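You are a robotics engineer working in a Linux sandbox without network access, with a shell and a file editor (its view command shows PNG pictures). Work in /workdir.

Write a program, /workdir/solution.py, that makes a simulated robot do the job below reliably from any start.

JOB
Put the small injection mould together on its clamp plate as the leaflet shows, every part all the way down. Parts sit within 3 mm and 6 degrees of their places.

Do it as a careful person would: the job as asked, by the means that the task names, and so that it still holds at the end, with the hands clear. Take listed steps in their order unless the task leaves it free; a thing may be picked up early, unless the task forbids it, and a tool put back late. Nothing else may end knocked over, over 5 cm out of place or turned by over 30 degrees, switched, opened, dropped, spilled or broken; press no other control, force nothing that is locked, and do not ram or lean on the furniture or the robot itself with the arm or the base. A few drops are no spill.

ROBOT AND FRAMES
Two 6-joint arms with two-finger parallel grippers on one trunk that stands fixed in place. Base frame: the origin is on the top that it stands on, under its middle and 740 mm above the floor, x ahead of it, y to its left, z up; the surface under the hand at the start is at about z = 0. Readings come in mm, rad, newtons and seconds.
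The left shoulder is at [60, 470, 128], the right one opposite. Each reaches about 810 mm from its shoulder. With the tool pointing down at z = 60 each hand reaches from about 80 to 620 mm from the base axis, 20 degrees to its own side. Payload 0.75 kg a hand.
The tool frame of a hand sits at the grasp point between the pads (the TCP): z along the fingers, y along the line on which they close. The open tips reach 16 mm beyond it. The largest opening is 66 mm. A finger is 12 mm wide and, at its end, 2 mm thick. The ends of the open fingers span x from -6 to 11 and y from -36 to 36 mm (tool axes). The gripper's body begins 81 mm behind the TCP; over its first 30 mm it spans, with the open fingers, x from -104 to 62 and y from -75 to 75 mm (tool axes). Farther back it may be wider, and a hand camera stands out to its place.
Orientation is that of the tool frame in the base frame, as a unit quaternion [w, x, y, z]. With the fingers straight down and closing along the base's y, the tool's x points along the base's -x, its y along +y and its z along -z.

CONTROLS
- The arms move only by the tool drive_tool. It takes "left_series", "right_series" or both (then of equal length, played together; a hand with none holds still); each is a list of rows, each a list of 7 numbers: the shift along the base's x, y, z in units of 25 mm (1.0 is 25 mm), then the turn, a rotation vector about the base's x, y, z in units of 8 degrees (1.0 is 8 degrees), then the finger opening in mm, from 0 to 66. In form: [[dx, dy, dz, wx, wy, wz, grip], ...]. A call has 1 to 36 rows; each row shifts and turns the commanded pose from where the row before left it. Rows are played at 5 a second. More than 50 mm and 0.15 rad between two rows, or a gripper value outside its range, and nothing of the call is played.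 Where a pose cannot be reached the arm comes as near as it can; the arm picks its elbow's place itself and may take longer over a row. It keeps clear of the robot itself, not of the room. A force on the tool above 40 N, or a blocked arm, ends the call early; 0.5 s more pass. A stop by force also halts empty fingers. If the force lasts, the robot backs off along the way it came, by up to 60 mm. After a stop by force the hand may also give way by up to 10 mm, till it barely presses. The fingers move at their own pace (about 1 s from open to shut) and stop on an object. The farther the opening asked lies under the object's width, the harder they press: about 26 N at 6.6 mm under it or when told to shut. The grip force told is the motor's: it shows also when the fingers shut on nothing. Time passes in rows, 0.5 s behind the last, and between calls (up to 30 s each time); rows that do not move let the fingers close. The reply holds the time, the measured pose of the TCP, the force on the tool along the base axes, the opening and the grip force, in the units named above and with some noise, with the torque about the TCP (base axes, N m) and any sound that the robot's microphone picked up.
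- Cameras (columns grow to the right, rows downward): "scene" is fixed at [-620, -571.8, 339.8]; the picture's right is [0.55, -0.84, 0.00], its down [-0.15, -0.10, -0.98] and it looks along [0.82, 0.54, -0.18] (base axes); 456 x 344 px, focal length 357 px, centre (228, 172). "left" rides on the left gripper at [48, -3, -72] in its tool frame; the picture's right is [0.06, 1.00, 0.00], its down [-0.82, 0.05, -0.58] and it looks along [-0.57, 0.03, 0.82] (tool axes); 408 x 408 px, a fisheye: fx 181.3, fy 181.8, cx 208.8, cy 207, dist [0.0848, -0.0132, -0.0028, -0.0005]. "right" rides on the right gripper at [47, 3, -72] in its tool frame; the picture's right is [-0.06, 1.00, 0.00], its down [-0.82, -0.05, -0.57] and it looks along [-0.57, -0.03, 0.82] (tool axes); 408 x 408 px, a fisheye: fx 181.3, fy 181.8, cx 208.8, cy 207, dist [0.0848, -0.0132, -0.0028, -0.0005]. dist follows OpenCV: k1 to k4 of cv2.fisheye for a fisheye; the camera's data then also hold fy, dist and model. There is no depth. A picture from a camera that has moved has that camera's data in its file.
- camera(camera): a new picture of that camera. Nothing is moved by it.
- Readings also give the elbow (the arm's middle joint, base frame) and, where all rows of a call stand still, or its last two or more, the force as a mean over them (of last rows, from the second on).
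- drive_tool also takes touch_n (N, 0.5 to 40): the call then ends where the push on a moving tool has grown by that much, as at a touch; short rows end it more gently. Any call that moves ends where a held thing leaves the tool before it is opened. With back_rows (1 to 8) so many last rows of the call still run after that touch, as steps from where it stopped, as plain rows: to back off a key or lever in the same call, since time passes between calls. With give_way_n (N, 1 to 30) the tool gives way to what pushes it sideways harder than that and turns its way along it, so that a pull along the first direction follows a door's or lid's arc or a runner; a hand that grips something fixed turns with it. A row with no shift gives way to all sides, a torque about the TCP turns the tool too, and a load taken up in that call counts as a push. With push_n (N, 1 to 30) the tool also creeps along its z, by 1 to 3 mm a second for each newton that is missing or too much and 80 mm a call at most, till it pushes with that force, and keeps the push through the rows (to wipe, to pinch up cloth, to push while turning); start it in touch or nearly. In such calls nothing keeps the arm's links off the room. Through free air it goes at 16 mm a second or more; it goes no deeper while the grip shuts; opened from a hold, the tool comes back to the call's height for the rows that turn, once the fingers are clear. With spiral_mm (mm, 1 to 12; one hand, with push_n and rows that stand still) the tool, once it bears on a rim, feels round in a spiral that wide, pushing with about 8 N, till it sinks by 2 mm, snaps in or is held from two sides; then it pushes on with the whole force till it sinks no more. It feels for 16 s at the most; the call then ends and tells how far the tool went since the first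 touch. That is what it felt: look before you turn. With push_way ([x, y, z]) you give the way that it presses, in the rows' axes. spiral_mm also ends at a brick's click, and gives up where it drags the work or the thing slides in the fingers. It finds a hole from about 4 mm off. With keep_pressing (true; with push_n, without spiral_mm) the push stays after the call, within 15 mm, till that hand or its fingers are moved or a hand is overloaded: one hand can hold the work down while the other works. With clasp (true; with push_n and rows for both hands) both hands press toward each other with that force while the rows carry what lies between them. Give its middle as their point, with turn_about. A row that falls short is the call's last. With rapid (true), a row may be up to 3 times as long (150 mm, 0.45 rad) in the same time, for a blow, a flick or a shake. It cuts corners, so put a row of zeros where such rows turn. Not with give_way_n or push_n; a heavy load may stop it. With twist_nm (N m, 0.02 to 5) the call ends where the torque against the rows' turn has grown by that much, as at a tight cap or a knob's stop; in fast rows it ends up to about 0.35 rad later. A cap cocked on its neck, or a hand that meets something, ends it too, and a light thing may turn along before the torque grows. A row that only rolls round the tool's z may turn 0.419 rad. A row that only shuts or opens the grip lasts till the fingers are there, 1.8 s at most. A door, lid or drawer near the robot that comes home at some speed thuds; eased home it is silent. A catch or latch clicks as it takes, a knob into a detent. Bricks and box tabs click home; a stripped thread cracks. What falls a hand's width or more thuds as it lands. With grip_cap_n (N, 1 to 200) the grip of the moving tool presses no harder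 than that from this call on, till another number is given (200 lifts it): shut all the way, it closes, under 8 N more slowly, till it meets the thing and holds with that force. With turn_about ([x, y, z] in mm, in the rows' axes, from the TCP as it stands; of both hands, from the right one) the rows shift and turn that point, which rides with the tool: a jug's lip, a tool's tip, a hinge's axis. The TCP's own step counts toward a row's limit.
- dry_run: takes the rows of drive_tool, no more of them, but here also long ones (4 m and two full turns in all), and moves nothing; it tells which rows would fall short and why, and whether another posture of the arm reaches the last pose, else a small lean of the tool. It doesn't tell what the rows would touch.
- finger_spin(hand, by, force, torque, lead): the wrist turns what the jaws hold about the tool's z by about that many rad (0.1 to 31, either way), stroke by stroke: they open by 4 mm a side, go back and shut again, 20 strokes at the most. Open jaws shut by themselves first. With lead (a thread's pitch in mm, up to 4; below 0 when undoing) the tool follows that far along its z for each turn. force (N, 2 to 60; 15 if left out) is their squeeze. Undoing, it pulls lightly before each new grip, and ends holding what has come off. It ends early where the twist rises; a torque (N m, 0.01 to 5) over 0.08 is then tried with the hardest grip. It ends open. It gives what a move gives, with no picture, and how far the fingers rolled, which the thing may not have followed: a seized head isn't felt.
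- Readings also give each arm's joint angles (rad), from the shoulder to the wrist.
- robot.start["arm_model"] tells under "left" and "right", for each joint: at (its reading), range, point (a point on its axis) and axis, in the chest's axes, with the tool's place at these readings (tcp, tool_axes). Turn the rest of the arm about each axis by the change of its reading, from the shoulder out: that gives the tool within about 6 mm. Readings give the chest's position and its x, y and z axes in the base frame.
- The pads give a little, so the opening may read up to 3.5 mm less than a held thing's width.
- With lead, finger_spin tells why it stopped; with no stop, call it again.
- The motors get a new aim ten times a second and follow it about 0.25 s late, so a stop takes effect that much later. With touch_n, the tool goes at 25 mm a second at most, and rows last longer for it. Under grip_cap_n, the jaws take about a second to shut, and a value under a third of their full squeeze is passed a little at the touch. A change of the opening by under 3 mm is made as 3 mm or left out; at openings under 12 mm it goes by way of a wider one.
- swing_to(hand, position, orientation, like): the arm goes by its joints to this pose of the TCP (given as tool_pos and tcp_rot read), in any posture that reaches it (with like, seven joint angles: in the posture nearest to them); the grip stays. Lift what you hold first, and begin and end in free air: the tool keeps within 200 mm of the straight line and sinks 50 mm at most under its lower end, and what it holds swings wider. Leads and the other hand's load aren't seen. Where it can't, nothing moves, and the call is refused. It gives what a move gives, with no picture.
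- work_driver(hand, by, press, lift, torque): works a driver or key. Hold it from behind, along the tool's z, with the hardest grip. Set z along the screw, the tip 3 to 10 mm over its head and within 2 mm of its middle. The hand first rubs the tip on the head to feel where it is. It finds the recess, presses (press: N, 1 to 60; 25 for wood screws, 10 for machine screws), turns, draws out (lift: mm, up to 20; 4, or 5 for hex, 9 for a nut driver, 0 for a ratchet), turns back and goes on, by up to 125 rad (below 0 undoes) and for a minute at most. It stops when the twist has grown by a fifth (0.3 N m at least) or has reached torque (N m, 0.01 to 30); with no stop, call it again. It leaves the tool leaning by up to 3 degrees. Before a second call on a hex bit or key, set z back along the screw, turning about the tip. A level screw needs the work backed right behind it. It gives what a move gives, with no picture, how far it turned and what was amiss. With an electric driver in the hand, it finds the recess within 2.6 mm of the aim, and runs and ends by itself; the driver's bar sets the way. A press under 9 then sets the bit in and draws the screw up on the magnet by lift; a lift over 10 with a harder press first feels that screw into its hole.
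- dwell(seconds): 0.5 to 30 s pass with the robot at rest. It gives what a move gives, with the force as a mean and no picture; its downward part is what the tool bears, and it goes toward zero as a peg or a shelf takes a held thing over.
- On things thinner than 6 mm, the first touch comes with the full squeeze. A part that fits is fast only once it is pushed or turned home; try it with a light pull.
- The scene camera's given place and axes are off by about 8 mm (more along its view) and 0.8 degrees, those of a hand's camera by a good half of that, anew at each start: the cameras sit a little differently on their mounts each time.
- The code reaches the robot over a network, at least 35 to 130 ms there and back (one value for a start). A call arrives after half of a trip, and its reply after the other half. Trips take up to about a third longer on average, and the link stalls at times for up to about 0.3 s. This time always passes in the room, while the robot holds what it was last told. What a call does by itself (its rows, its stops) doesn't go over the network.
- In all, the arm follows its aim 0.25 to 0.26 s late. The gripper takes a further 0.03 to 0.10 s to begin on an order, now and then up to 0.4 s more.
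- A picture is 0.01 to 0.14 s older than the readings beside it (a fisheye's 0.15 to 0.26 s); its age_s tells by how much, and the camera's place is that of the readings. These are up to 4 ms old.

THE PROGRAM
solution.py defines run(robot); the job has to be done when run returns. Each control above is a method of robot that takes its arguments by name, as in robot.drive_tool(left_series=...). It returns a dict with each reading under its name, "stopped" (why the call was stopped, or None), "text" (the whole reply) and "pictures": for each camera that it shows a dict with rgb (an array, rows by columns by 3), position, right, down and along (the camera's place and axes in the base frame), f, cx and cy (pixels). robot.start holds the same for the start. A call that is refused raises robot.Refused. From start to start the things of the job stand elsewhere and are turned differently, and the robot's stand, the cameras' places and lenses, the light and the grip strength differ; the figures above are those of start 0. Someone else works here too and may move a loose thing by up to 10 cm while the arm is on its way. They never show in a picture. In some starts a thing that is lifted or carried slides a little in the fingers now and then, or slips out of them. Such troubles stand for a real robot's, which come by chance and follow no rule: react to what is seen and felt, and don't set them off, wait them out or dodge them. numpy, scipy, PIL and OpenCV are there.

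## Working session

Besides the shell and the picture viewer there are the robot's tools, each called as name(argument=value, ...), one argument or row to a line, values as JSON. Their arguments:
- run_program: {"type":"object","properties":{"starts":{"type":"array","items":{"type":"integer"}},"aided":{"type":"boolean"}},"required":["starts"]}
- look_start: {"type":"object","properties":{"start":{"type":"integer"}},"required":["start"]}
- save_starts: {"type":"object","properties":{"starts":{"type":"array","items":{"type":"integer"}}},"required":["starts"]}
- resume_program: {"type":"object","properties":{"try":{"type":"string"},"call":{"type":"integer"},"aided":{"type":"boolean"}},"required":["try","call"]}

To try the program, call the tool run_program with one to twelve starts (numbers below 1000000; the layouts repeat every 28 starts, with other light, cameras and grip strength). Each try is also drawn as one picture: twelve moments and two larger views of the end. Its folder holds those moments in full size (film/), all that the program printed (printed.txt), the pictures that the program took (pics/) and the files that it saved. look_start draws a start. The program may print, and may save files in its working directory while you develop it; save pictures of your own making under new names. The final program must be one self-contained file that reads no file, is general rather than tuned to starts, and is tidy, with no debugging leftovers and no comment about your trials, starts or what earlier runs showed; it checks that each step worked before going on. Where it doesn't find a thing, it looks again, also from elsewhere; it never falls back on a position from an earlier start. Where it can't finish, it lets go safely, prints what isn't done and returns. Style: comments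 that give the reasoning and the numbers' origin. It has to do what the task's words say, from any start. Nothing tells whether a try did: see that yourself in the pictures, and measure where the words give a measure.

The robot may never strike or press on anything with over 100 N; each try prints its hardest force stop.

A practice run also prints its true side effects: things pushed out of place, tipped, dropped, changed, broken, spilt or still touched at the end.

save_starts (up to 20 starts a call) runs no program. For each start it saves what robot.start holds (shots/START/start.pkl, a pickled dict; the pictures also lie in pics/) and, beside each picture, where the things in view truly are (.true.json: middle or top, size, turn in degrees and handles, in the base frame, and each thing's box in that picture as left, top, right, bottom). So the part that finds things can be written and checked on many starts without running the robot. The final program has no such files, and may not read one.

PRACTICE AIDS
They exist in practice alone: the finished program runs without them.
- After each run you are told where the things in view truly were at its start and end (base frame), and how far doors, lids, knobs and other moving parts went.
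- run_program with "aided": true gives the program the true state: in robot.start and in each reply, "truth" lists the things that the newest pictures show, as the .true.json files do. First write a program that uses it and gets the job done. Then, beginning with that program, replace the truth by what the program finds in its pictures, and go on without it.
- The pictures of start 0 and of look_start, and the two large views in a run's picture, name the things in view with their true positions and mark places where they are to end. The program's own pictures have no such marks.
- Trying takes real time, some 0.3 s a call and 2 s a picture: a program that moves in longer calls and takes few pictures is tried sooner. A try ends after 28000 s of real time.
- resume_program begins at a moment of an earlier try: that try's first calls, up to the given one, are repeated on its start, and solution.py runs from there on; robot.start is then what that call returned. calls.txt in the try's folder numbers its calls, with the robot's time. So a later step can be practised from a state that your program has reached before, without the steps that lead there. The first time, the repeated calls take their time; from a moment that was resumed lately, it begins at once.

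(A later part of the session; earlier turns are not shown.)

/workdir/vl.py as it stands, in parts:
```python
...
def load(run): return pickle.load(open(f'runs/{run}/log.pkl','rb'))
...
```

```bash
cd /workdir; ls; cat kin.py; cat explib.py; cat trk.py
```

```text
an1.py
an10.py
an2.py
an3.py
an4.py
an5.py
an6.py
an7.py
an8.py
an9.py
e2.py
e3.py
e4.py
explib.py
kin.py
obs.pkl
pics
runs
shots
solution.py
start0
tool_list.py
trk.py
v
vl.py
vw.py
import numpy as np
from scipy.spatial.transform import Rotation as Rot
def q2R(q): return Rot.from_quat([q[1],q[2],q[3],q[0]]).as_matrix()
def rot(v): return Rot.from_rotvec(v).as_matrix()
def rv(R): return Rot.from_matrix(R).as_rotvec()
def rx(a): return rot([a,0,0])
def ry(a): return rot([0,a,0])
def rz(a): return rot([0,0,a])
D=np.diag([-1.,1,-1])
UP=305.9;OFF=0.1959;FORE=300.;HAND=199.7
def shoulder(h): return np.array([60,470 if h=='left' else -470,128.])
def unsign(h,q):
    q=np.array(q,float)[[0,1,3,4,5,6]]
    return q*([-1,1,1,-1,1,-1] if h=='left' else 1)
def fk(h,q):
    R=rz(q[0])@ry(q[1]); p=shoulder(h)+R@ry(OFF)@[0,0,UP]
    R=R@ry(q[2]); p=p+R[:,2]*FORE
    R=R@rz(q[3])@ry(q[4])@rz(q[5])
    return p+R[:,2]*HAND,R
def ik(h,p,R):
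    w=np.array(p)-R[:,2]*HAND-shoulder(h)
    q0=np.arctan2(w[1],w[0]); r=np.hypot(w[0],w[1]); d=np.linalg.norm(w)
    c=(d*d-UP*UP-FORE*FORE)/(2*UP*FORE)
    if abs(c)>1: return None
    e=np.arccos(c)
    a=np.arctan2(r,w[2])-np.arctan2(FORE*np.sin(e),UP+FORE*np.cos(e))
    q1=a-OFF;q2=e+OFF
    M=(rz(q0)@ry(q1+q2)).T@R
    q4=np.arccos(np.clip(M[2,2],-1,1));q3=np.arctan2(M[1,2],M[0,2]);q5=np.arctan2(M[2,1],-M[2,0])
    return np.array([q0,q1,q2,q3,q4,q5])
import pickle
LOG=[]
def ori(yaw,pitch=0,roll=0): return rz(np.radians(yaw))@ry(-np.radians(pitch))@rx(np.radians(roll))@D
class A:
    def __init__(s,robot,h):
        s.r=robot;s.h=h;s.last=robot.start
        s.p=np.array(robot.start[h+'_tool_pos'],float);s.R=q2R(robot.start[h+'_tcp_rot']);s.g=66
    def go(s,p,R=None,step=30,still=2,**kw):
        R=s.R if R is None else R
        p=np.array(p,float)
        assert ik(s.h,p,R) is not None,p
        d=p-s.p; w=rv(R@s.R.T)
        n=int(max(1,np.ceil(np.linalg.norm(d)/step),np.ceil(np.linalg.norm(w)/0.12)))
        rows=[list(d/n/25)+list(np.degrees(w)/n/8)+[s.g]]*n+[[0]*6+[s.g]]*still
        s.last=s.r.drive_tool(**{s.h+'_series':rows},**kw)
        s.p=p;s.R=R
        s.note()
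    def note(s):
        h=s.h;l=s.last
        LOG.append(dict(kind='move',h=h,p=s.p.copy(),R=s.R.copy(),r=dict(l)))
        t=l['text'].split('\n')
        odd=[x for x in t if not x.startswith(('time_s','left_','right_','chest','left joints allow','right joints allow'))]
        odd=[x for x in odd if not x.startswith('stops so far')]
        if odd or l['stopped']:
            print(s.h,np.round(s.p),l[h+'_tool_pos'],l['stopped'],odd)
            s.p=np.array(l[h+'_tool_pos'],float);s.R=q2R(l[h+'_tcp_rot'])
    def swing(s,p,R):
        q=Rot.from_matrix(R).as_quat()
        s.last=s.r.swing_to(hand=s.h,position=[float(x) for x in p],orientation=[float(q[3]),*map(float,q[:3])])
        s.p=np.array(p,float);s.R=R;s.note()
    def qgo(s,q,**kw): s.go(*fk(s.h,q),**kw)
    def cam(s,c,R,**kw):
        s.go(np.array(c)-R@[48,0,-72],R,**kw)
    def pic(s,name):
        r=s.r.camera(camera=s.h)
        r=dict(r)
        LOG.append(dict(kind='pic',name=name,m=s.last,h=s.h,p=s.p.copy(),R=s.R.copy(),r=r))
        return r
def dump(): pickle.dump(LOG,open('log.pkl','wb'))
import numpy as np, cv2
from kin import *
def pose(R=None,p=(0,0,0)):
    T=np.eye(4); T[:3,:3]=np.eye(3) if R is None else R; T[:3,3]=p; return T
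def inv(T): return pose(T[:3,:3].T,-T[:3,:3].T@T[:3,3])
def app(T,P): return P@T[:3,:3].T+T[:3,3]
def twist(x): return pose(rot(x[3:]),x[:3])
def flat(x,y,yaw,z=0): return pose(rz(yaw),(x,y,z))
class Pic:
    def __init__(s,d):
        s.rgb=d['rgb']; s.img=d['rgb'].astype(np.float32)
        s.f=np.array([d['f'],d.get('fy',d['f'])]); s.c=np.array([d['cx'],d['cy']]); s.k=np.array(d['dist'])
        R=np.array([d['right'],d['down'],d['along']]).T; u,_,v=np.linalg.svd(R)
        s.T=pose(u@v,d['position'])
    def proj(s,P):
        r=np.hypot(P[...,0],P[...,1])+1e-9; t=np.arctan2(r,P[...,2]); t2=t*t; k=s.k
        td=t*(1+t2*(k[0]+t2*(k[1]+t2*(k[2]+t2*k[3]))))
        return P[...,:2]*(td/r)[...,None]*s.f+s.c
    def ray(s,uv):
        m=(np.asarray(uv,float)-s.c)/s.f; td=np.hypot(m[...,0],m[...,1])+1e-9; t=td.copy(); k=s.k
        for _ in range(8):
            t2=np.minimum(t*t,2.5); t=td/(1+t2*(k[0]+t2*(k[1]+t2*(k[2]+t2*k[3]))))
        return np.concatenate([m*(np.sin(t)/td)[...,None],np.cos(t)[...,None]],-1)
def samples(prims,eye,step):
    """prims: ('box',lx,ly,z0,z1) ('cyl',x,y,r,z0,z1) ('ring',x,y,r,z)"""
    P=[];T=[];I=[]
    def line(a,b,i):
        a=np.array(a,float);b=np.array(b,float);L=np.linalg.norm(b-a);n=max(1,int(L/step))
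        P.append(a+(b-a)*((np.arange(n)+.5)/n)[:,None]);T.append(np.tile((b-a)/L,(n,1)));I.append(np.full(n,i))
    def circ(x,y,r,z,i):
        n=max(10,int(6.28*r/step));a=(np.arange(n)+.5)*2*np.pi/n
        P.append(np.c_[x+r*np.cos(a),y+r*np.sin(a),np.full(n,z)]);T.append(np.c_[-np.sin(a),np.cos(a),0*a]);I.append(np.full(n,i))
    for i,p in enumerate(prims):
        if p[0]=='box':
            a,b,z0,z1=p[1]/2,p[2]/2,p[3],p[4];c=[(a,b),(-a,b),(-a,-b),(a,-b)]
            for k in range(4):
                line((*c[k],z1),(*c[k-1],z1),i);line((*c[k],z0),(*c[k-1],z0),i);line((*c[k],z0),(*c[k],z1),i)
        elif p[0]=='ring': circ(*p[1:],i)
        else:
            _,x,y,r,z0,z1=p
            d=np.hypot(eye[0]-x,eye[1]-y)
            if d>r*1.2:
                a=np.arctan2(eye[1]-y,eye[0]-x);b=np.arccos(r/d)
                for g in (a+b,a-b): line((x+r*np.cos(g),y+r*np.sin(g),z0),(x+r*np.cos(g),y+r*np.sin(g),z1),i)
    return np.vstack(P),np.vstack(T),np.concatenate(I)
def hidden(prims,eye,P,m=-0.15):
    d=P-eye; d=np.where(np.abs(d)<1e-9,1e-9,d); out=np.zeros(len(P),bool)
    for p in prims:
        if p[0]=='box':
            lo=np.array([-p[1]/2-m,-p[2]/2-m,p[3]-m]);hi=np.array([p[1]/2+m,p[2]/2+m,p[4]+m])
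            a=(lo-eye)/d;b=(hi-eye)/d;t0=np.minimum(a,b).max(1);t1=np.maximum(a,b).min(1)
        elif p[0]=='cyl':
            o=eye[:2]-p[1:3];A=(d[:,:2]**2).sum(1);B=d[:,:2]@o;C=o@o-(p[3]+m)**2;q=B*B-A*C
            s=np.sqrt(np.maximum(q,0));a=(p[4]-m-eye[2])/d[:,2];b=(p[5]+m-eye[2])/d[:,2]
            t0=np.maximum((-B-s)/A,np.minimum(a,b));t1=np.where(q>0,np.minimum((-B+s)/A,np.maximum(a,b)),-1)
        else: continue
        out|=(t0<t1)&(t0<1)&(t1>0)
    return out
def profile(pic,uv,n,R,h=0.5):
    s=np.arange(-R-1,R+1+h/2,h); t=np.c_[-n[:,1],n[:,0]]; acc=0
    for o in (-1,0,1):
        m=(uv[:,None]+o*t[:,None]+s[None,:,None]*n[:,None]).astype(np.float32)
        acc=acc+cv2.remap(pic.img,m[...,0],m[...,1],cv2.INTER_CUBIC)
    acc=acc/3
    g=np.linalg.norm(acc[:,2:]-acc[:,:-2],axis=2)
    return s[1:-1],g,acc[:,1:-1]
def edges(pic,uv,n,R):
    s,g,c=profile(pic,uv,n,R)
    w=g*np.exp(-0.5*(s/R*1.3)**2); pk=np.zeros_like(g,bool); pk[:,1:-1]=(g[:,1:-1]>=g[:,2:])&(g[:,1:-1]>g[:,:-2])
    k=np.argmax(w*pk,1).clip(1,len(s)-2);i=np.arange(len(k));a,b,c_=g[i,k-1],g[i,k],g[i,k+1]
    return s[k]+0.25*(a-c_)/np.minimum(a-2*b+c_,-1e-6),b*pk[i,k]
def feats(pic,Tco,prims,mask=None,step=None,occ=()):
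    eye=inv(Tco)[:3,3]
    step=step or max(1.,np.linalg.norm(Tco[:3,3])/60)
    P,T,I=samples(prims,eye,step); Pc=app(Tco,P); uv=pic.proj(Pc)
    ok=~hidden(prims,eye,P)&(np.linalg.norm(uv-pic.c,axis=1)<210)&(uv>3).all(1)&(uv<404).all(1)
    for To,pr in occ: ok&=~hidden(pr,inv(To)[:3,3],app(inv(To),Pc),0.5)
    if mask is not None:
        k=np.clip(uv.round().astype(int),0,407); ok&=~mask[k[:,1],k[:,0]]
    t=pic.proj(Pc+0.1*T@Tco[:3,:3].T)-uv; L=np.linalg.norm(t,axis=1); ok&=L>0.1*181/np.linalg.norm(Pc,axis=1)*0.25
    n=np.c_[-t[:,1],t[:,0]]/(L[:,None]+1e-12)
    return P[ok],uv[ok],n[ok],I[ok],ok
def jac(pic,Tco,P,n):
    Pc=app(Tco,P);uv=pic.proj(Pc)
    G=np.stack([((pic.proj(Pc+e*.01)-uv)*n).sum(1)/.01 for e in np.eye(3)],1)@Tco[:3,:3]
    return np.c_[G,np.cross(P,G)]
def fit(pic,Tco,prims,mask=None,Rs=(8,5,3,2,1.5),occ=(),pw=None):
    for R in Rs:
        P,uv,n,I,_=feats(pic,Tco,prims,mask,occ=occ)
        if len(P)<10: return Tco,0,9,None
        d,g=edges(pic,uv,n,R); J=jac(pic,Tco,P,n); x=np.zeros(6); w0=np.clip((g-4)/12,0,1)*(1 if pw is None else pw[I])
        for sg in (R/2,R/3,R/5,R/5):
            r=d-J@x; w=w0/(1+(r/sg)**2)**2
            H=J.T@(J*w[:,None])+np.diag([1e-2]*3+[1e2]*3); x=np.linalg.solve(H,J.T@(w*d))
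        Tco=Tco@twist(x)
    r=d-J@x; inl=(abs(r)<0.7)&(g>6)
    return Tco,inl.mean(),r[inl].std(),H
def coarse(pic,Tco,prims,mask=None,A=0.12):
    """turn the camera for the best edge score"""
    P,uv,n,I,_=feats(pic,Tco,prims,mask); Pc=app(Tco,P)
    L=np.log(cv2.GaussianBlur(pic.img,(0,0),1.)+20)
    gx=cv2.Sobel(L,-1,1,0)/8;gy=cv2.Sobel(L,-1,0,1)/8
    M=np.dstack([(gx*gx).sum(2),(gx*gy).sum(2),(gy*gy).sum(2)]);M/=(M[...,0]+M[...,2]+.04**2)[...,None]
    M=cv2.GaussianBlur(M,(0,0),1.2)
    best=[]
    g=np.arange(-A,A+.001,.012)
    W=np.array([(a,b,c) for a in g for b in g for c in np.arange(-A,A+.001,.03)])
    Q=np.einsum('kij,nj->kni',Rot.from_rotvec(W).as_matrix(),Pc[::2]);u=pic.proj(Q).astype(np.float32);n=n[::2]
    m=cv2.remap(M,u[...,0],u[...,1],cv2.INTER_LINEAR)
    sc=(m[...,0]*(n[:,0]**2-n[:,1]**2)+4*m[...,1]*n[:,0]*n[:,1]+m[...,2]*(n[:,1]**2-n[:,0]**2)).mean(1)
    return pose(rot(W[sc.argmax()]))@Tco
def draw(pic,items,mask=None,sc=3,box=None):
    im=cv2.resize(pic.rgb[:,:,::-1],None,fx=sc,fy=sc,interpolation=cv2.INTER_CUBIC)
    for Tco,prims in items:
        P,uv,n,I,_=feats(pic,Tco,prims,mask)
        for u in uv: cv2.circle(im,tuple(((u+.5)*sc*16-8).round().astype(int)),12,(0,255,0),-1,cv2.LINE_AA,4)
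    if box: im=im[box[1]*sc:box[3]*sc,box[0]*sc:box[2]*sc]
    return im
def rectify(pic,Tco,z,lx,ly,res=6):
    x=np.arange(-lx/2,lx/2,1/res);y=np.arange(ly/2,-ly/2,-1/res);X,Y=np.meshgrid(x,y)
    u=pic.proj(app(Tco,np.dstack([X,Y,X*0+z]))).astype(np.float32)
    return cv2.remap(pic.rgb[:,:,::-1],u[...,0],u[...,1],cv2.INTER_CUBIC)
```

```bash
cd /workdir; cat vl.py vw.py an4.py an9.py an10.py e4.py; cat tool_list.py; ls runs runs/007_start0 | head -40; ls shots/0
```

```text
import pickle,sys,numpy as np,cv2
from vw import mont
def load(run): return pickle.load(open(f'runs/{run}/log.pkl','rb'))
if __name__=='__main__':
    L={e['name']:e for e in load(sys.argv[1]) if e['kind']=='pic'}
    ims=[]
    for n in sys.argv[4:]:
        im=list(L[n]['r']['pictures'].values())[0]['rgb'][:,:,::-1].copy()
        cv2.putText(im,n,(5,20),0,0.6,(0,255,255),1)
        ims.append(im)
    mont(ims,int(sys.argv[2]),'v/a.png',float(sys.argv[3]))
import pickle,sys,numpy as np,cv2
def mont(ims,nc,out,sc=1):
    ims=[cv2.resize(i,None,fx=sc,fy=sc,interpolation=cv2.INTER_CUBIC) for i in ims]
    while len(ims)%nc: ims.append(ims[0]*0)
    cv2.imwrite(out,np.vstack([np.hstack(ims[i:i+nc]) for i in range(0,len(ims),nc)]))
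if __name__=='__main__':
    run=sys.argv[1];nc=int(sys.argv[2]);sc=float(sys.argv[3])
    ims=[]
    for n in sys.argv[4:]:
        d=pickle.load(open(f'runs/{run}/{n}.pkl','rb'))
        im=list(d['pictures'].values())[0]['rgb'][:,:,::-1].copy()
        cv2.putText(im,n,(5,20),0,0.6,(0,255,255),1)
        ims.append(im)
    mont(ims,nc,'v/a.png',sc)
from trk import *
from vl import load,mont
import an1
from an2 import bundle
np.set_printoptions(precision=2,suppress=True,linewidth=170)
P={}
for run in ('005','006','007'):
    for e in load(run+'_start0'):
        if e['kind']=='move': last=e['r']
        if e['kind']=='pic':
            e.setdefault('m',last);e['pic']=Pic(list(e['r']['pictures'].values())[0]);P[run[2]+e['name']]=e
def truth(e,name,k=0):
    t=[t for t in e['r']['truth'] if t['name']==name]
    if len(t)<=k: return None
    t=t[k];return flat(t['centre'][0],t['centre'][1],np.radians(t['yaw']),t['foot_top_z'][0])
def views(names,name,prims,k=0):
    V=[]
    for n in names:
        e=P[n];pic=e['pic'];To=truth(e,name,k);m=an1.MASK[e['h']]
        if To is None: print(n,'no truth');continue
        T=coarse(pic,inv(pic.T)@To,prims,m);T,q,s,H=fit(pic,T,prims,m,Rs=(5,3,2))
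        Tc=To@inv(T);print(n,round(q,2),round(s,2),Tc[:3,3]-pic.T[:3,3],np.degrees(rv(Tc[:3,:3]@pic.T[:3,:3].T)))
        V.append([pic,T,m])
    return V
def ej(t=12,w=52,hy=17,hr=3.5,x1=20,r1=3,h1=78,x2=38,r2=4,h2=64):
    p=[('box',94,w,0,t)]
    for s in (-1,1): p+=[('ring',0,s*hy,hr,t),('cyl',s*x1,0,r1,t,h1-2),('ring',s*x1,0,r1-1,h1),('cyl',s*x2,0,r2,t,h2-2),('ring',s*x2,0,r2-1.3,h2)]
    return p
def core(t=20,w=56,px=62,pr=5.6,x1=20,r1=11,x2=38,r2=4.6,d=8,r3=3.6):
    p=[('box',150,w,0,t)]
    for s in (-1,1): p+=[('ring',s*px,0,pr,t),('ring',s*x1,0,r1,t),('ring',s*x2,0,r2,t)]
    return p
def cav(t=22,w=56,px=62,pr=5.6,r=5.6):
    return [('box',150,w,0,t),('ring',px,0,pr,t),('ring',-px,0,pr,t),('ring',0,0,r,t)]
def spa(l=24,t=44,pr=5.6,dy=19,dr=3.6):
    return [('box',l,56,0,t),('ring',0,0,pr,t),('ring',0,dy,dr,t),('ring',0,-dy,dr,t)]
import inspect
def go(names,name,f,free=None,k=0):
    par={a:b.default for a,b in inspect.signature(f).parameters.items()}
    V=views(names,name,f(),k);par=bundle(V,f,par,free or list(par));return V,f(**par)
def crop(V,pr,i,size=460):
    pic,T,m=V[i];uv=feats(pic,T,pr,m)[1];c=(uv.max(0)+uv.min(0))/2;h=(uv.max(0)-uv.min(0)).max()/2+8
    sc=size/(2*h);M=np.array([[sc,0,size/2-sc*c[0]],[0,sc,size/2-sc*c[1]]])
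    im=cv2.warpAffine(pic.rgb[:,:,::-1],M,(size,size),flags=cv2.INTER_CUBIC)
    for u in uv@M[:,:2].T+M[:,2]: cv2.circle(im,tuple((u*16).round().astype(int)),11,(0,255,0),-1,cv2.LINE_AA,4)
    return im
if __name__=='__main__':
    ims=[]
    V,pr=go(['6ej0','6ej1','6ej2','5ej1','5ej2','5ej3'],'ejector pin plate',ej);ims+=[crop(V,pr,i) for i in (1,4)]
    V,pr=go(['6co0','6co1','6co2','6co3','6lc9','5co1'],'core plate',core,['t','w','px','pr','x1','r1','x2','r2']);ims+=[crop(V,pr,i) for i in (0,2)]
    V,pr=go(['5r0','5r1','7rc9','7rc7'],'cavity plate',cav);ims+=[crop(V,pr,i) for i in (0,1)]
    V,pr=go(['6sp0','6sp1','6sp2','6lc10'],'spacer block',spa,k=0);ims+=[crop(V,pr,i) for i in (0,2)]
    mont(ims,4,'v/a.png')
from an4 import *
import pickle
NOM={'left':pose(rot(np.radians([-28.07,-26.44,83.63])),[46.97,-2.9,-72.14]),'right':pose(rot(np.radians([-26.86,-28.51,90.22])),[48.26,3.23,-70.61])}
def lines(x,gap):
    A=x[0:3];B=x[3:6];C=np.r_[x[6:8],-45];A2=np.array([x[0],x[8],x[2]]);E=np.r_[x[9:11],-25];G0=np.array([x[11],11,x[12]]);G1=np.array([x[11],17,x[12]])
    Ps=[];Ts=[]
    for a,b,n in ((A,B,8),(B,C,30),(A2,E,24),(G0,G1,8)):
        t=(np.arange(n)+.75)/(n+.5)
        for s in (-1,1):
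            Ps.append((a+(b-a)*t[:,None]+[0,gap/2,0])*[1,s,1]);Ts.append(np.tile((b-a)*[1,s,1]/np.linalg.norm(b-a),(n,1)))
    return np.vstack(Ps),np.vstack(Ts)
x=np.array([7.3,.3,17,-1.3,0,16.5,-26.7,7.4,1.5,20,14,29,-47.])
G=[]
for s in range(32):
    d=pickle.load(open(f'shots/{s}/start.pkl','rb'))
    for h in NOM:
        pics=[(Pic(d['pictures'][h]),d[h+'_finger_gap'])]
        if s==0: pics+=[(e['pic'],e['m'][h+'_finger_gap']) for n,e in P.items() if n[:3]==('6gl' if h=='left' else '7gr') and n[3:]!='0']
        G.append([h,pics,np.zeros(6)])
def Tof(g): return inv(NOM[g[0]]@twist(g[2]))
def meas(g,x,R,sel=None):
    out=[]
    for pic,gap in g[1]:
        T=Tof(g);Pp,Tt=lines(x,gap);Pc=app(T,Pp);uv=pic.proj(Pc);t=pic.proj(Pc+.1*Tt@T[:3,:3].T)-uv;n=np.c_[-t[:,1],t[:,0]];n/=np.linalg.norm(n,axis=1)[:,None]
        d,gr=edges(pic,uv,n,R);w=np.clip((gr-4)/12,0,1)*(np.linalg.norm(uv-pic.c,axis=1)<205)*(uv[:,0]>4)*(uv[:,0]<403)
        Jc=np.stack([((pic.proj(app(inv(NOM[g[0]]@twist(g[2]+e*1e-4)),Pp))-uv)*n).sum(1)/1e-4 for e in np.eye(6)],1)
        Jx=np.stack([((pic.proj(app(T,lines(x+e*1e-4,gap)[0]))-uv)*n).sum(1)/1e-4 for e in np.eye(len(x))],1)
        out.append((d,w,Jc,Jx))
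    return [np.concatenate(o) for o in zip(*out)]
for R in (14,10,7,5,3,2,2,2):
    M=[meas(g,x,R) for g in G];N=6*len(G)+len(x);dx=np.zeros(N)
    pr=np.r_[np.tile([1/2.5**2]*3+[1/.005**2]*3,len(G)),np.full(len(x),1/5.**2 if R<14 else 1)];x0=np.r_[np.concatenate([g[2] for g in G]),x*0]
    for sg in (R,R/2,R/3):
        H=np.diag(pr);b=-pr*x0
        for i,(d,w0,Jc,Jx) in enumerate(M):
            idx=np.r_[6*i:6*i+6,N-len(x):N];J=np.c_[Jc,Jx];w=w0/(1+((d-J@dx[idx])/sg)**2)**2/max(1,R/2)**2
            H[np.ix_(idx,idx)]+=J.T@(J*w[:,None]);b[idx]+=J.T@(w*d)
        dx=np.linalg.solve(H,b)
    for i,g in enumerate(G): g[2]=g[2]+dx[6*i:6*i+6]
    x=x+dx[-len(x):];print(R,x)
X=np.array([g[2] for g in G]);X[:,3:]*=57.3;print(X.mean(0),X.std(0));print(X[:6])
print(np.array([np.mean(abs(m[0][m[1]>.5])<.6) for m in M]))
ims=[]
for g,k in ((G[0],1),(G[0],3),(G[7],0),(G[20],0)):
    pic,gap=g[1][k];im=cv2.resize(pic.rgb[:,:,::-1],None,fx=2.2,fy=2.2)
    for u in pic.proj(app(Tof(g),lines(x,gap)[0])): cv2.circle(im,tuple(((u+.5)*2.2*16-8).round().astype(int)),14,(0,255,0),-1,cv2.LINE_AA,4)
    ims.append(im[330:760])
mont(ims,2,'v/a.png')
from an4 import *
from an2 import clamp
import pickle,os
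from scipy.optimize import least_squares
NOM={'left':pose(rot(np.radians([-28.07,-26.44,83.63])),[46.97,-2.9,-72.14]),'right':pose(rot(np.radians([-26.86,-28.51,90.22])),[48.26,3.23,-70.61])}
OB={'mould clamp plate':(clamp(t=16,h=107,dh=24,ch=4),flat(165,9,np.radians(-65))),'core plate':(core(pr=5.2,r1=10.9,r2=4.15),flat(243,302,np.radians(-82))),'cavity plate':(cav(pr=5.2,r=5.8),flat(225,-198,np.radians(-102))),'ejector pin plate':(ej(t=14,hr=3.25,r1=2.5,r2=3.5),flat(127,265,np.radians(-79)))}
if not os.path.exists('obs.pkl'):
    O=[]
    for n,e in P.items():
        if n[1]=='g' or n[:3] in('5ej','5co','5sp','5bl') and n not in ('5bl0','5bl7'): continue
        for name,(pr,To) in OB.items():
            if n=='6co3' or n[:3]=='6ej' and name=='core plate': continue
            pic=e['pic'];m=an1.MASK[e['h']];T=inv(pic.T)@To
            if len(feats(pic,T,pr[:1],m)[0])<60 or np.linalg.norm(T[:3,3])>330: continue
            T=coarse(pic,T,pr[:1],m,.08);T,q,s,H=fit(pic,T,pr,m,Rs=(5,3,2,1.5))
            if q>.7: O.append((n,e['h'],name,pic.T,T,H))
    pickle.dump(O,open('obs.pkl','wb'))
O=pickle.load(open('obs.pkl','rb'))
def logT(T): return np.r_[T[:3,3],rv(T[:3,:3])]
def basis(h,q):
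    a=q[1]+OFF;b=q[1]+q[2];p,R=fk(h,q);F=rz(q[0])@ry(b);z=R[:,2]
    t3=np.cross(z,[0,0,-1])@F[:,2];t4=np.cross(z,[0,0,-1])@(F@rz(q[3]))[:,1];tp=np.cross(z,[0,0,-1])@F[:,1]
    return np.array([1.0*np.sin(a)+.7*np.sin(b)+.15*tp,.7*np.sin(b)+.15*tp,t3,t4])
for h in ('left','right'):
    Oh=[o for o in O if o[1]==h];names=list(OB)
    for use in ('off','off+flex','off+flex+gain'):
        def res(x,show=False):
            out=[]
            for n,_,name,Tr,T,H in Oh:
                Tt=Tr@inv(NOM[h]);q=ik(h,Tt[:3,3],Tt[:3,:3]);dq=x[:6].copy()
                if 'flex' in use: dq[1:5]+=x[12:16]*basis(h,q)
                if 'gain' in use: dq+=x[16:22]*(q-[np.sign(q[0])*1.3,.3,1.4,0,1.4,0])
                p,R=fk(h,q+dq);Tc=pose(R,p)@NOM[h]@twist(x[6:12]);k=22+3*names.index(name)
                To=OB[name][1]@flat(*x[k:k+3]);d=logT(inv(T)@inv(Tc)@To)
                C=np.linalg.inv(H)*.5**2+np.diag([.1**2]*3+[.0005**2]*3)
                out.append(np.linalg.solve(np.linalg.cholesky(C),d))
                if show: print(n,name[:6],d[:3],np.degrees(d[3:]),np.linalg.norm(out[-1]).round(1))
            return np.concatenate(out+[x[:6]/.05,x[6:9]/4,x[9:12]/.005,x[12:22]/.05,x[22:]/np.tile([.3,.3,.005],4)])
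        r=least_squares(res,np.zeros(34),x_scale='jac',loss='soft_l1');x=r.x
        print(h,use,len(Oh),'cost',round(r.cost),'off',np.degrees(x[:6]),'mount',x[6:9],np.degrees(x[9:12]),'flex',np.degrees(x[12:16]),'gain',x[16:22]*100)
        if use=='off+flex' and h=='left': res(x,True)
def run(robot):
    try: main(robot)
    finally: dump()
def mark(n): LOG.append(dict(kind='mark',name=n))
def main(robot):
    L=A(robot,'left');Rr=A(robot,'right')
    Rr.swing([300,-400,300],ori(30))
    L.swing([200,30,190],ori(-75))
    q0=ik('left',L.p,L.R)
    sg=np.array([.3,1,-1,.6,1,.3])
    mark('time')
    for k in (3,4,5):
        L.qgo(q0+sg*k*.01,still=0)
        for i in range(3): L.go(L.p,still=0)
    mark('small')
    for k in np.arange(5.2,7.1,.2): L.qgo(q0+sg*k*.01,still=3)
    mark('back')
    for k in np.arange(5,-1.1,-.5): L.qgo(q0+sg*k*.01,still=3)
    for k in np.arange(-1.2,-3.1,-.2): L.qgo(q0+sg*k*.01,still=3)
    mark('cal')
    L.go([300,350,200],ori(-30,-15))
    Rr.go([225,-198,200],ori(80))
    for i,(c,y,p) in enumerate([([165,-30,280],90,0),([190,-60,220],115,0),([130,-60,220],60,0),([230,-40,230],160,0),([200,-140,170],105,20),([150,-120,230],90,-15),([170,0,220],90,15),([120,-220,260],80,0),([80,-230,170],100,0),([230,-230,170],60,0)]):
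        Rr.cam(c,ori(y,p));Rr.pic(f'rc{i}')
    Rr.go([300,-330,200],ori(30,-15))
    for g in (66,40,20,0):
        Rr.g=g;Rr.go(Rr.p,still=5);Rr.pic(f'gr{g}')
    Rr.g=66
    # the left gripper seen from above by the right camera
    Rr.go([262,-130,290],ori(90,20))
    L.go([280,250,250],ori(-60))
    L.go([255,70,165],ori(-65,40))
    Rr.go([255,-50,270],ori(90,20));Rr.pic('g0')
    R0=L.R
    L.go(L.p,R0@rz(np.pi/2));Rr.pic('g1')
    L.go(L.p,R0@rz(np.pi*.9));Rr.pic('g2')
import pickle,json,sys,numpy as np
for s in map(int,sys.argv[1:]):
    d=pickle.load(open(f'shots/{s}/start.pkl','rb'))
    p=d['pictures']['scene']
    print('==',s,'cam',p['position'],p['along'],p['f'],p['rgb'].shape,'L',d['left_tool_pos'],'R',d['right_tool_pos'],'chest',d['chest position'], d['arm_model']['left']['point'][1],d['arm_model']['right']['point'][1])
    T={}
    for c in ['scene','left','right']:
        for t in json.load(open(f'shots/{s}/pics/000_{c}.true.json'))['things']:
            T[(t['name'],tuple(t['centre']))]=t
    print('; '.join(f"{t['name']} {[int(x) for x in t['centre']]} {int(t['yaw'])}" for t in T.values()))
runs:
002_start1
004_start0
005_start0
006_start0
007_start0

runs/007_start0:
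calls.txt
film
film.png
log.pkl
pics
printed.txt
solution.py
pics
start.pkl
```

View /workdir/start0/pics/000_scene.png

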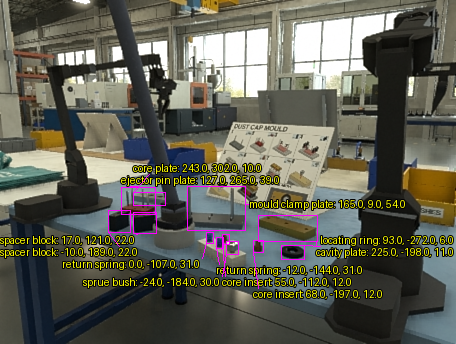

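```bash
cd /workdir; python -c "
from vl import *
for r in ('005','006','007'):
    print(r,[e['name'] for e in load(r+'_start0') if e['kind']=='pic'])
"; rm -f v/a.png; python vl.py 007_start0 4 1 rc0 rc1 rc4 rc7 rc8 g0 g1 gr20; cat an1.py an2.py; cat shots/0/pics/000_left.true.json | head -50
```

```text
005 ['cl0', 'cl1', 'cl2', 'cl3', 'cl4', 'cl5', 'cl6', 'cl7', 'cl8', 'cl9', 'cl10', 'bl0', 'bl1', 'bl2', 'bl3', 'bl4', 'bl5', 'bl6', 'bl7', 'bl8', 'bl9', 'bl10', 'bl11', 'ej0', 'ej1', 'ej2', 'ej3', 'co0', 'co1', 'co2', 'co3', 'sp0', 'sp1', 'sp2', 'r0', 'r1', 'r2', 'r3', 'r4', 'r5', 'r6', 'r7', 'r8', 'r9', 'r10', 'r11', 'r12', 'rc0', 'rc1', 'rc2', 'g0', 'gl0', 'g1', 'gl1', 'g2', 'gl2', 'g3', 'gl3']
006 ['lc0', 'lc1', 'lc2', 'lc3', 'lc4', 'lc5', 'lc6', 'lc7', 'lc8', 'lc9', 'lc10', 'sp0', 'sp1', 'sp2', 'co0', 'co1', 'co2', 'co3', 'ej0', 'ej1', 'ej2', 'gl66', 'gl40', 'gl20', 'gl0']
007 ['rc0', 'rc1', 'rc2', 'rc3', 'rc4', 'rc5', 'rc6', 'rc7', 'rc8', 'rc9', 'gr66', 'gr40', 'gr20', 'gr0', 'g0', 'g1', 'g2']
from trk import *
from vl import load,mont
np.set_printoptions(precision=2,suppress=True,linewidth=170)
LG=load('005_start0');L={e['name']:e for e in LG if e['kind']=='pic'}
for i,e in enumerate(LG):
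    if e['kind']=='move': last=e['r']
    else: e['m']=last
def getpic(n): return Pic(list(L[n]['r']['pictures'].values())[0])
def fmask(h):
    ims=np.array([list(e['r']['pictures'].values())[0]['rgb'].mean(2) for n,e in L.items() if e['h']==h and not n.startswith('gl')])
    m=np.percentile(ims,85,axis=0)<62
    return cv2.dilate(m.astype(np.uint8),np.ones((5,5),np.uint8))>0
MASK={h:fmask(h) for h in ('left','right')}
if __name__=='__main__':
    clamp=[('box',190,84,0,12)]
    To=flat(165,9,np.radians(-65));ims=[]
    for n in ['cl0','cl3','cl4','cl7','cl8','rc0']:
        pic=getpic(n);T0=inv(pic.T)@To;m=MASK[L[n]['h']]
        T=coarse(pic,T0,clamp,m);T,q,s,H=fit(pic,T,clamp,m)
        Tc=To@inv(T)
        print(n,q,s,Tc[:3,3]-pic.T[:3,3],np.degrees(rv(Tc[:3,:3]@pic.T[:3,:3].T)))
        ims.append(rectify(pic,T,12,210,100,4))
    mont(ims,2,'v/a.png')
from an1 import *
def bundle(views,model,par,free,Rs=(3,2,1.5,1.5)):
    # views: list of [pic,T,mask]
    par=dict(par)
    for R in Rs:
        nv=len(views);N=6*nv+len(free);blocks=[]
        for vi,(pic,T,m) in enumerate(views):
            pr=model(**par);step=max(.7,np.linalg.norm(T[:3,3])/90)
            P,uv,n,I,ok=feats(pic,T,pr,m,step);d,g=edges(pic,uv,n,R)
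            J=np.zeros((len(P),N));J[:,6*vi:6*vi+6]=jac(pic,T,P,n)
            for k,f in enumerate(free):
                q=dict(par);q[f]+=1e-5
                P2=samples(model(**q),inv(T)[:3,3],step)[0][ok]
                J[:,6*nv+k]=((pic.proj(app(T,P2))-uv)*n).sum(1)/1e-5
            blocks.append((J,d,np.clip((g-4)/12,0,1)))
        J,d,w0=[np.concatenate(b) for b in zip(*blocks)];x=np.zeros(N)
        for sg in (R/2,R/3,R/4):
            w=w0/(1+((d-J@x)/sg)**2)**2
            H=J.T@(J*w[:,None])+np.diag(([1e-2]*3+[1e2]*3)*nv+[.05]*len(free));x=np.linalg.solve(H,J.T@(w*d))
        for vi,v in enumerate(views): v[1]=v[1]@twist(x[6*vi:6*vi+6])
        for k,f in enumerate(free): par[f]+=x[6*nv+k]
    sd=np.sqrt(np.diag(np.linalg.inv(H)))[6*nv:]*.3
    print({f:f'{par[f]:.2f}+-{s:.2f}' for f,s in zip(free,sd)})
    return par
def clamp(t=12,w=84,px=62,r=5,h=107,ch=5,rt=3,dx=62,dy=19,ey=17,dr=3,dh=20):
    p=[('box',190,w,0,t)]
    for s in (-1,1):
        p+=[('cyl',s*px,0,r,t,h-ch),('ring',s*px,0,rt,h)]
        for x,y in ((dx,dy),(-dx,dy),(0,ey)): p+=[('cyl',x,s*y,dr,t,dh-1),('ring',x,s*y,dr-1,dh)]
    return p
if __name__=='__main__':
    To=flat(165,9,np.radians(-65));views=[];names=[n for n in L if n[:2] in('cl','bl','rc')]
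    for n in names:
        pic=getpic(n);T0=inv(pic.T)@To;m=MASK[L[n]['h']]
        T=coarse(pic,T0,clamp()[:2]+clamp()[9:10],m);T,q,s,H=fit(pic,T,clamp(),m)
        views.append([pic,T,m])
    par=dict(t=12,w=84,px=62,r=5,h=107,ch=5,rt=3,dx=62,dy=19,ey=17,dr=3,dh=20)
    par=bundle(views,clamp,par,['t','w','px','r','h','rt','dx','dy','ey','dr','dh'])
    for n,(pic,T,m) in zip(names,views):
        Tc=To@inv(T);h=L[n]['h']
        print(n,Tc[:3,3]-pic.T[:3,3],np.degrees(rv(Tc[:3,:3]@pic.T[:3,:3].T)),np.array(L[n]['m'][h+'_tool_pos'])-L[n]['p'],L[n]['m'][h+'_joint angles'])
    V=dict(zip(names,views))
    mont([draw(V[n][0],[(V[n][1],clamp(**par))],V[n][2],4,(100,40,320,300)) for n in ('cl8','cl9')],2,'v/a.png')
{"time_s": 0.0, "things": [{"name": "mould clamp plate", "centre": [165.0, 9.0, 54.0], "size": [190.0, 84.0, 107.0], "yaw": -65.0, "tilt": 0, "foot_top_z": [0.0, 107.0], "box": [7, 13, 72, 89]}, {"name": "spacer block", "centre": [17.0, 121.0, 22.0], "size": [24.0, 56.0, 44.0], "yaw": -119.0, "tilt": 0, "foot_top_z": [0.0, 44.0]}, {"name": "spacer block", "centre": [-10.0, 189.0, 22.0], "size": [24.0, 56.0, 44.0], "yaw": -80.0, "tilt": 0, "foot_top_z": [0.0, 44.0]}, {"name": "ejector pin plate", "centre": [127.0, 265.0, 39.0], "size": [94.0, 52.0, 78.0], "yaw": -79.0, "tilt": 0, "foot_top_z": [0.0, 78.0], "box": [82, -13, 163, 32]}, {"name": "return spring", "centre": [0.0, -107.0, 31.0], "size": [16.0, 16.0, 30.0], "yaw": -108.0, "tilt": 0, "foot_top_z": [16.0, 46.0]}, {"name": "return spring", "centre": [-12.0, -144.0, 31.0], "size": [16.0, 16.0, 30.0], "yaw": -108.0, "tilt": 0, "foot_top_z": [16.0, 46.0]}, {"name": "core plate", "centre": [243.0, 302.0, 10.0], "size": [150.0, 56.0, 20.0], "yaw": -82.0, "tilt": 0, "foot_top_z": [0.0, 20.0], "box": [91, 37, 189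, 87]}, {"name": "core insert", "centre": [55.0, -112.0, 12.0], "size": [21.0, 21.0, 24.0], "yaw": -83.0, "tilt": 0, "foot_top_z": [0.0, 24.0]}, {"name": "core insert", "centre": [68.0, -197.0, 12.0], "size": [21.0, 21.0, 24.0], "yaw": -72.0, "tilt": 0, "foot_top_z": [0.0, 24.0]}, {"name": "cavity plate", "centre": [225.0, -198.0, 11.0], "size": [150.0, 56.0, 22.0], "yaw": -102.0, "tilt": 0, "foot_top_z": [0.0, 22.0]}, {"name": "sprue bush", "centre": [-24.0, -184.0, 30.0], "size": [26.0, 26.0, 36.0], "yaw": -108.0, "tilt": 0, "foot_top_z": [12.0, 48.0]}, {"name": "locating ring", "centre": [93.0, -272.0, 6.0], "size": [52.0, 52.0, 11.0], "yaw": -63.0, "tilt": 0, "foot_top_z": [0.0, 11.0]}, {"name": "sensor cover", "centre": [559.0, 511.0, 25.0], "size": [39.0, 56.0, 41.0], "yaw": -89.0, "tilt": 0, "foot_top_z": [4.0, 45.0], "box": [226, 209, 243, 220]}, {"name": "sensor cover", "centre": [557.0, 571.0, 25.0], "size": [39.0, 56.0, 41.0], "yaw": -89.0, "tilt": 0, "foot_top_z": [4.0, 45.0], "box": [248, 211, 267, 220]}, {"name": "brass bush", "centre": [554.0, -461.0, 15.0], "size": [22.0, 22.0, 22.0], "yaw": 0.0, "tilt": 0, "foot_top_z": [4.0, 26.0]}, {"name": "sensor cover", "centre": [630.0, 511.0, 25.0], "size": [39.0, 56.0, 41.0], "yaw": -93.0, "tilt": 0, "foot_top_z": [4.0, 45.0], "box": [223, 224, 239, 241]}]}
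```

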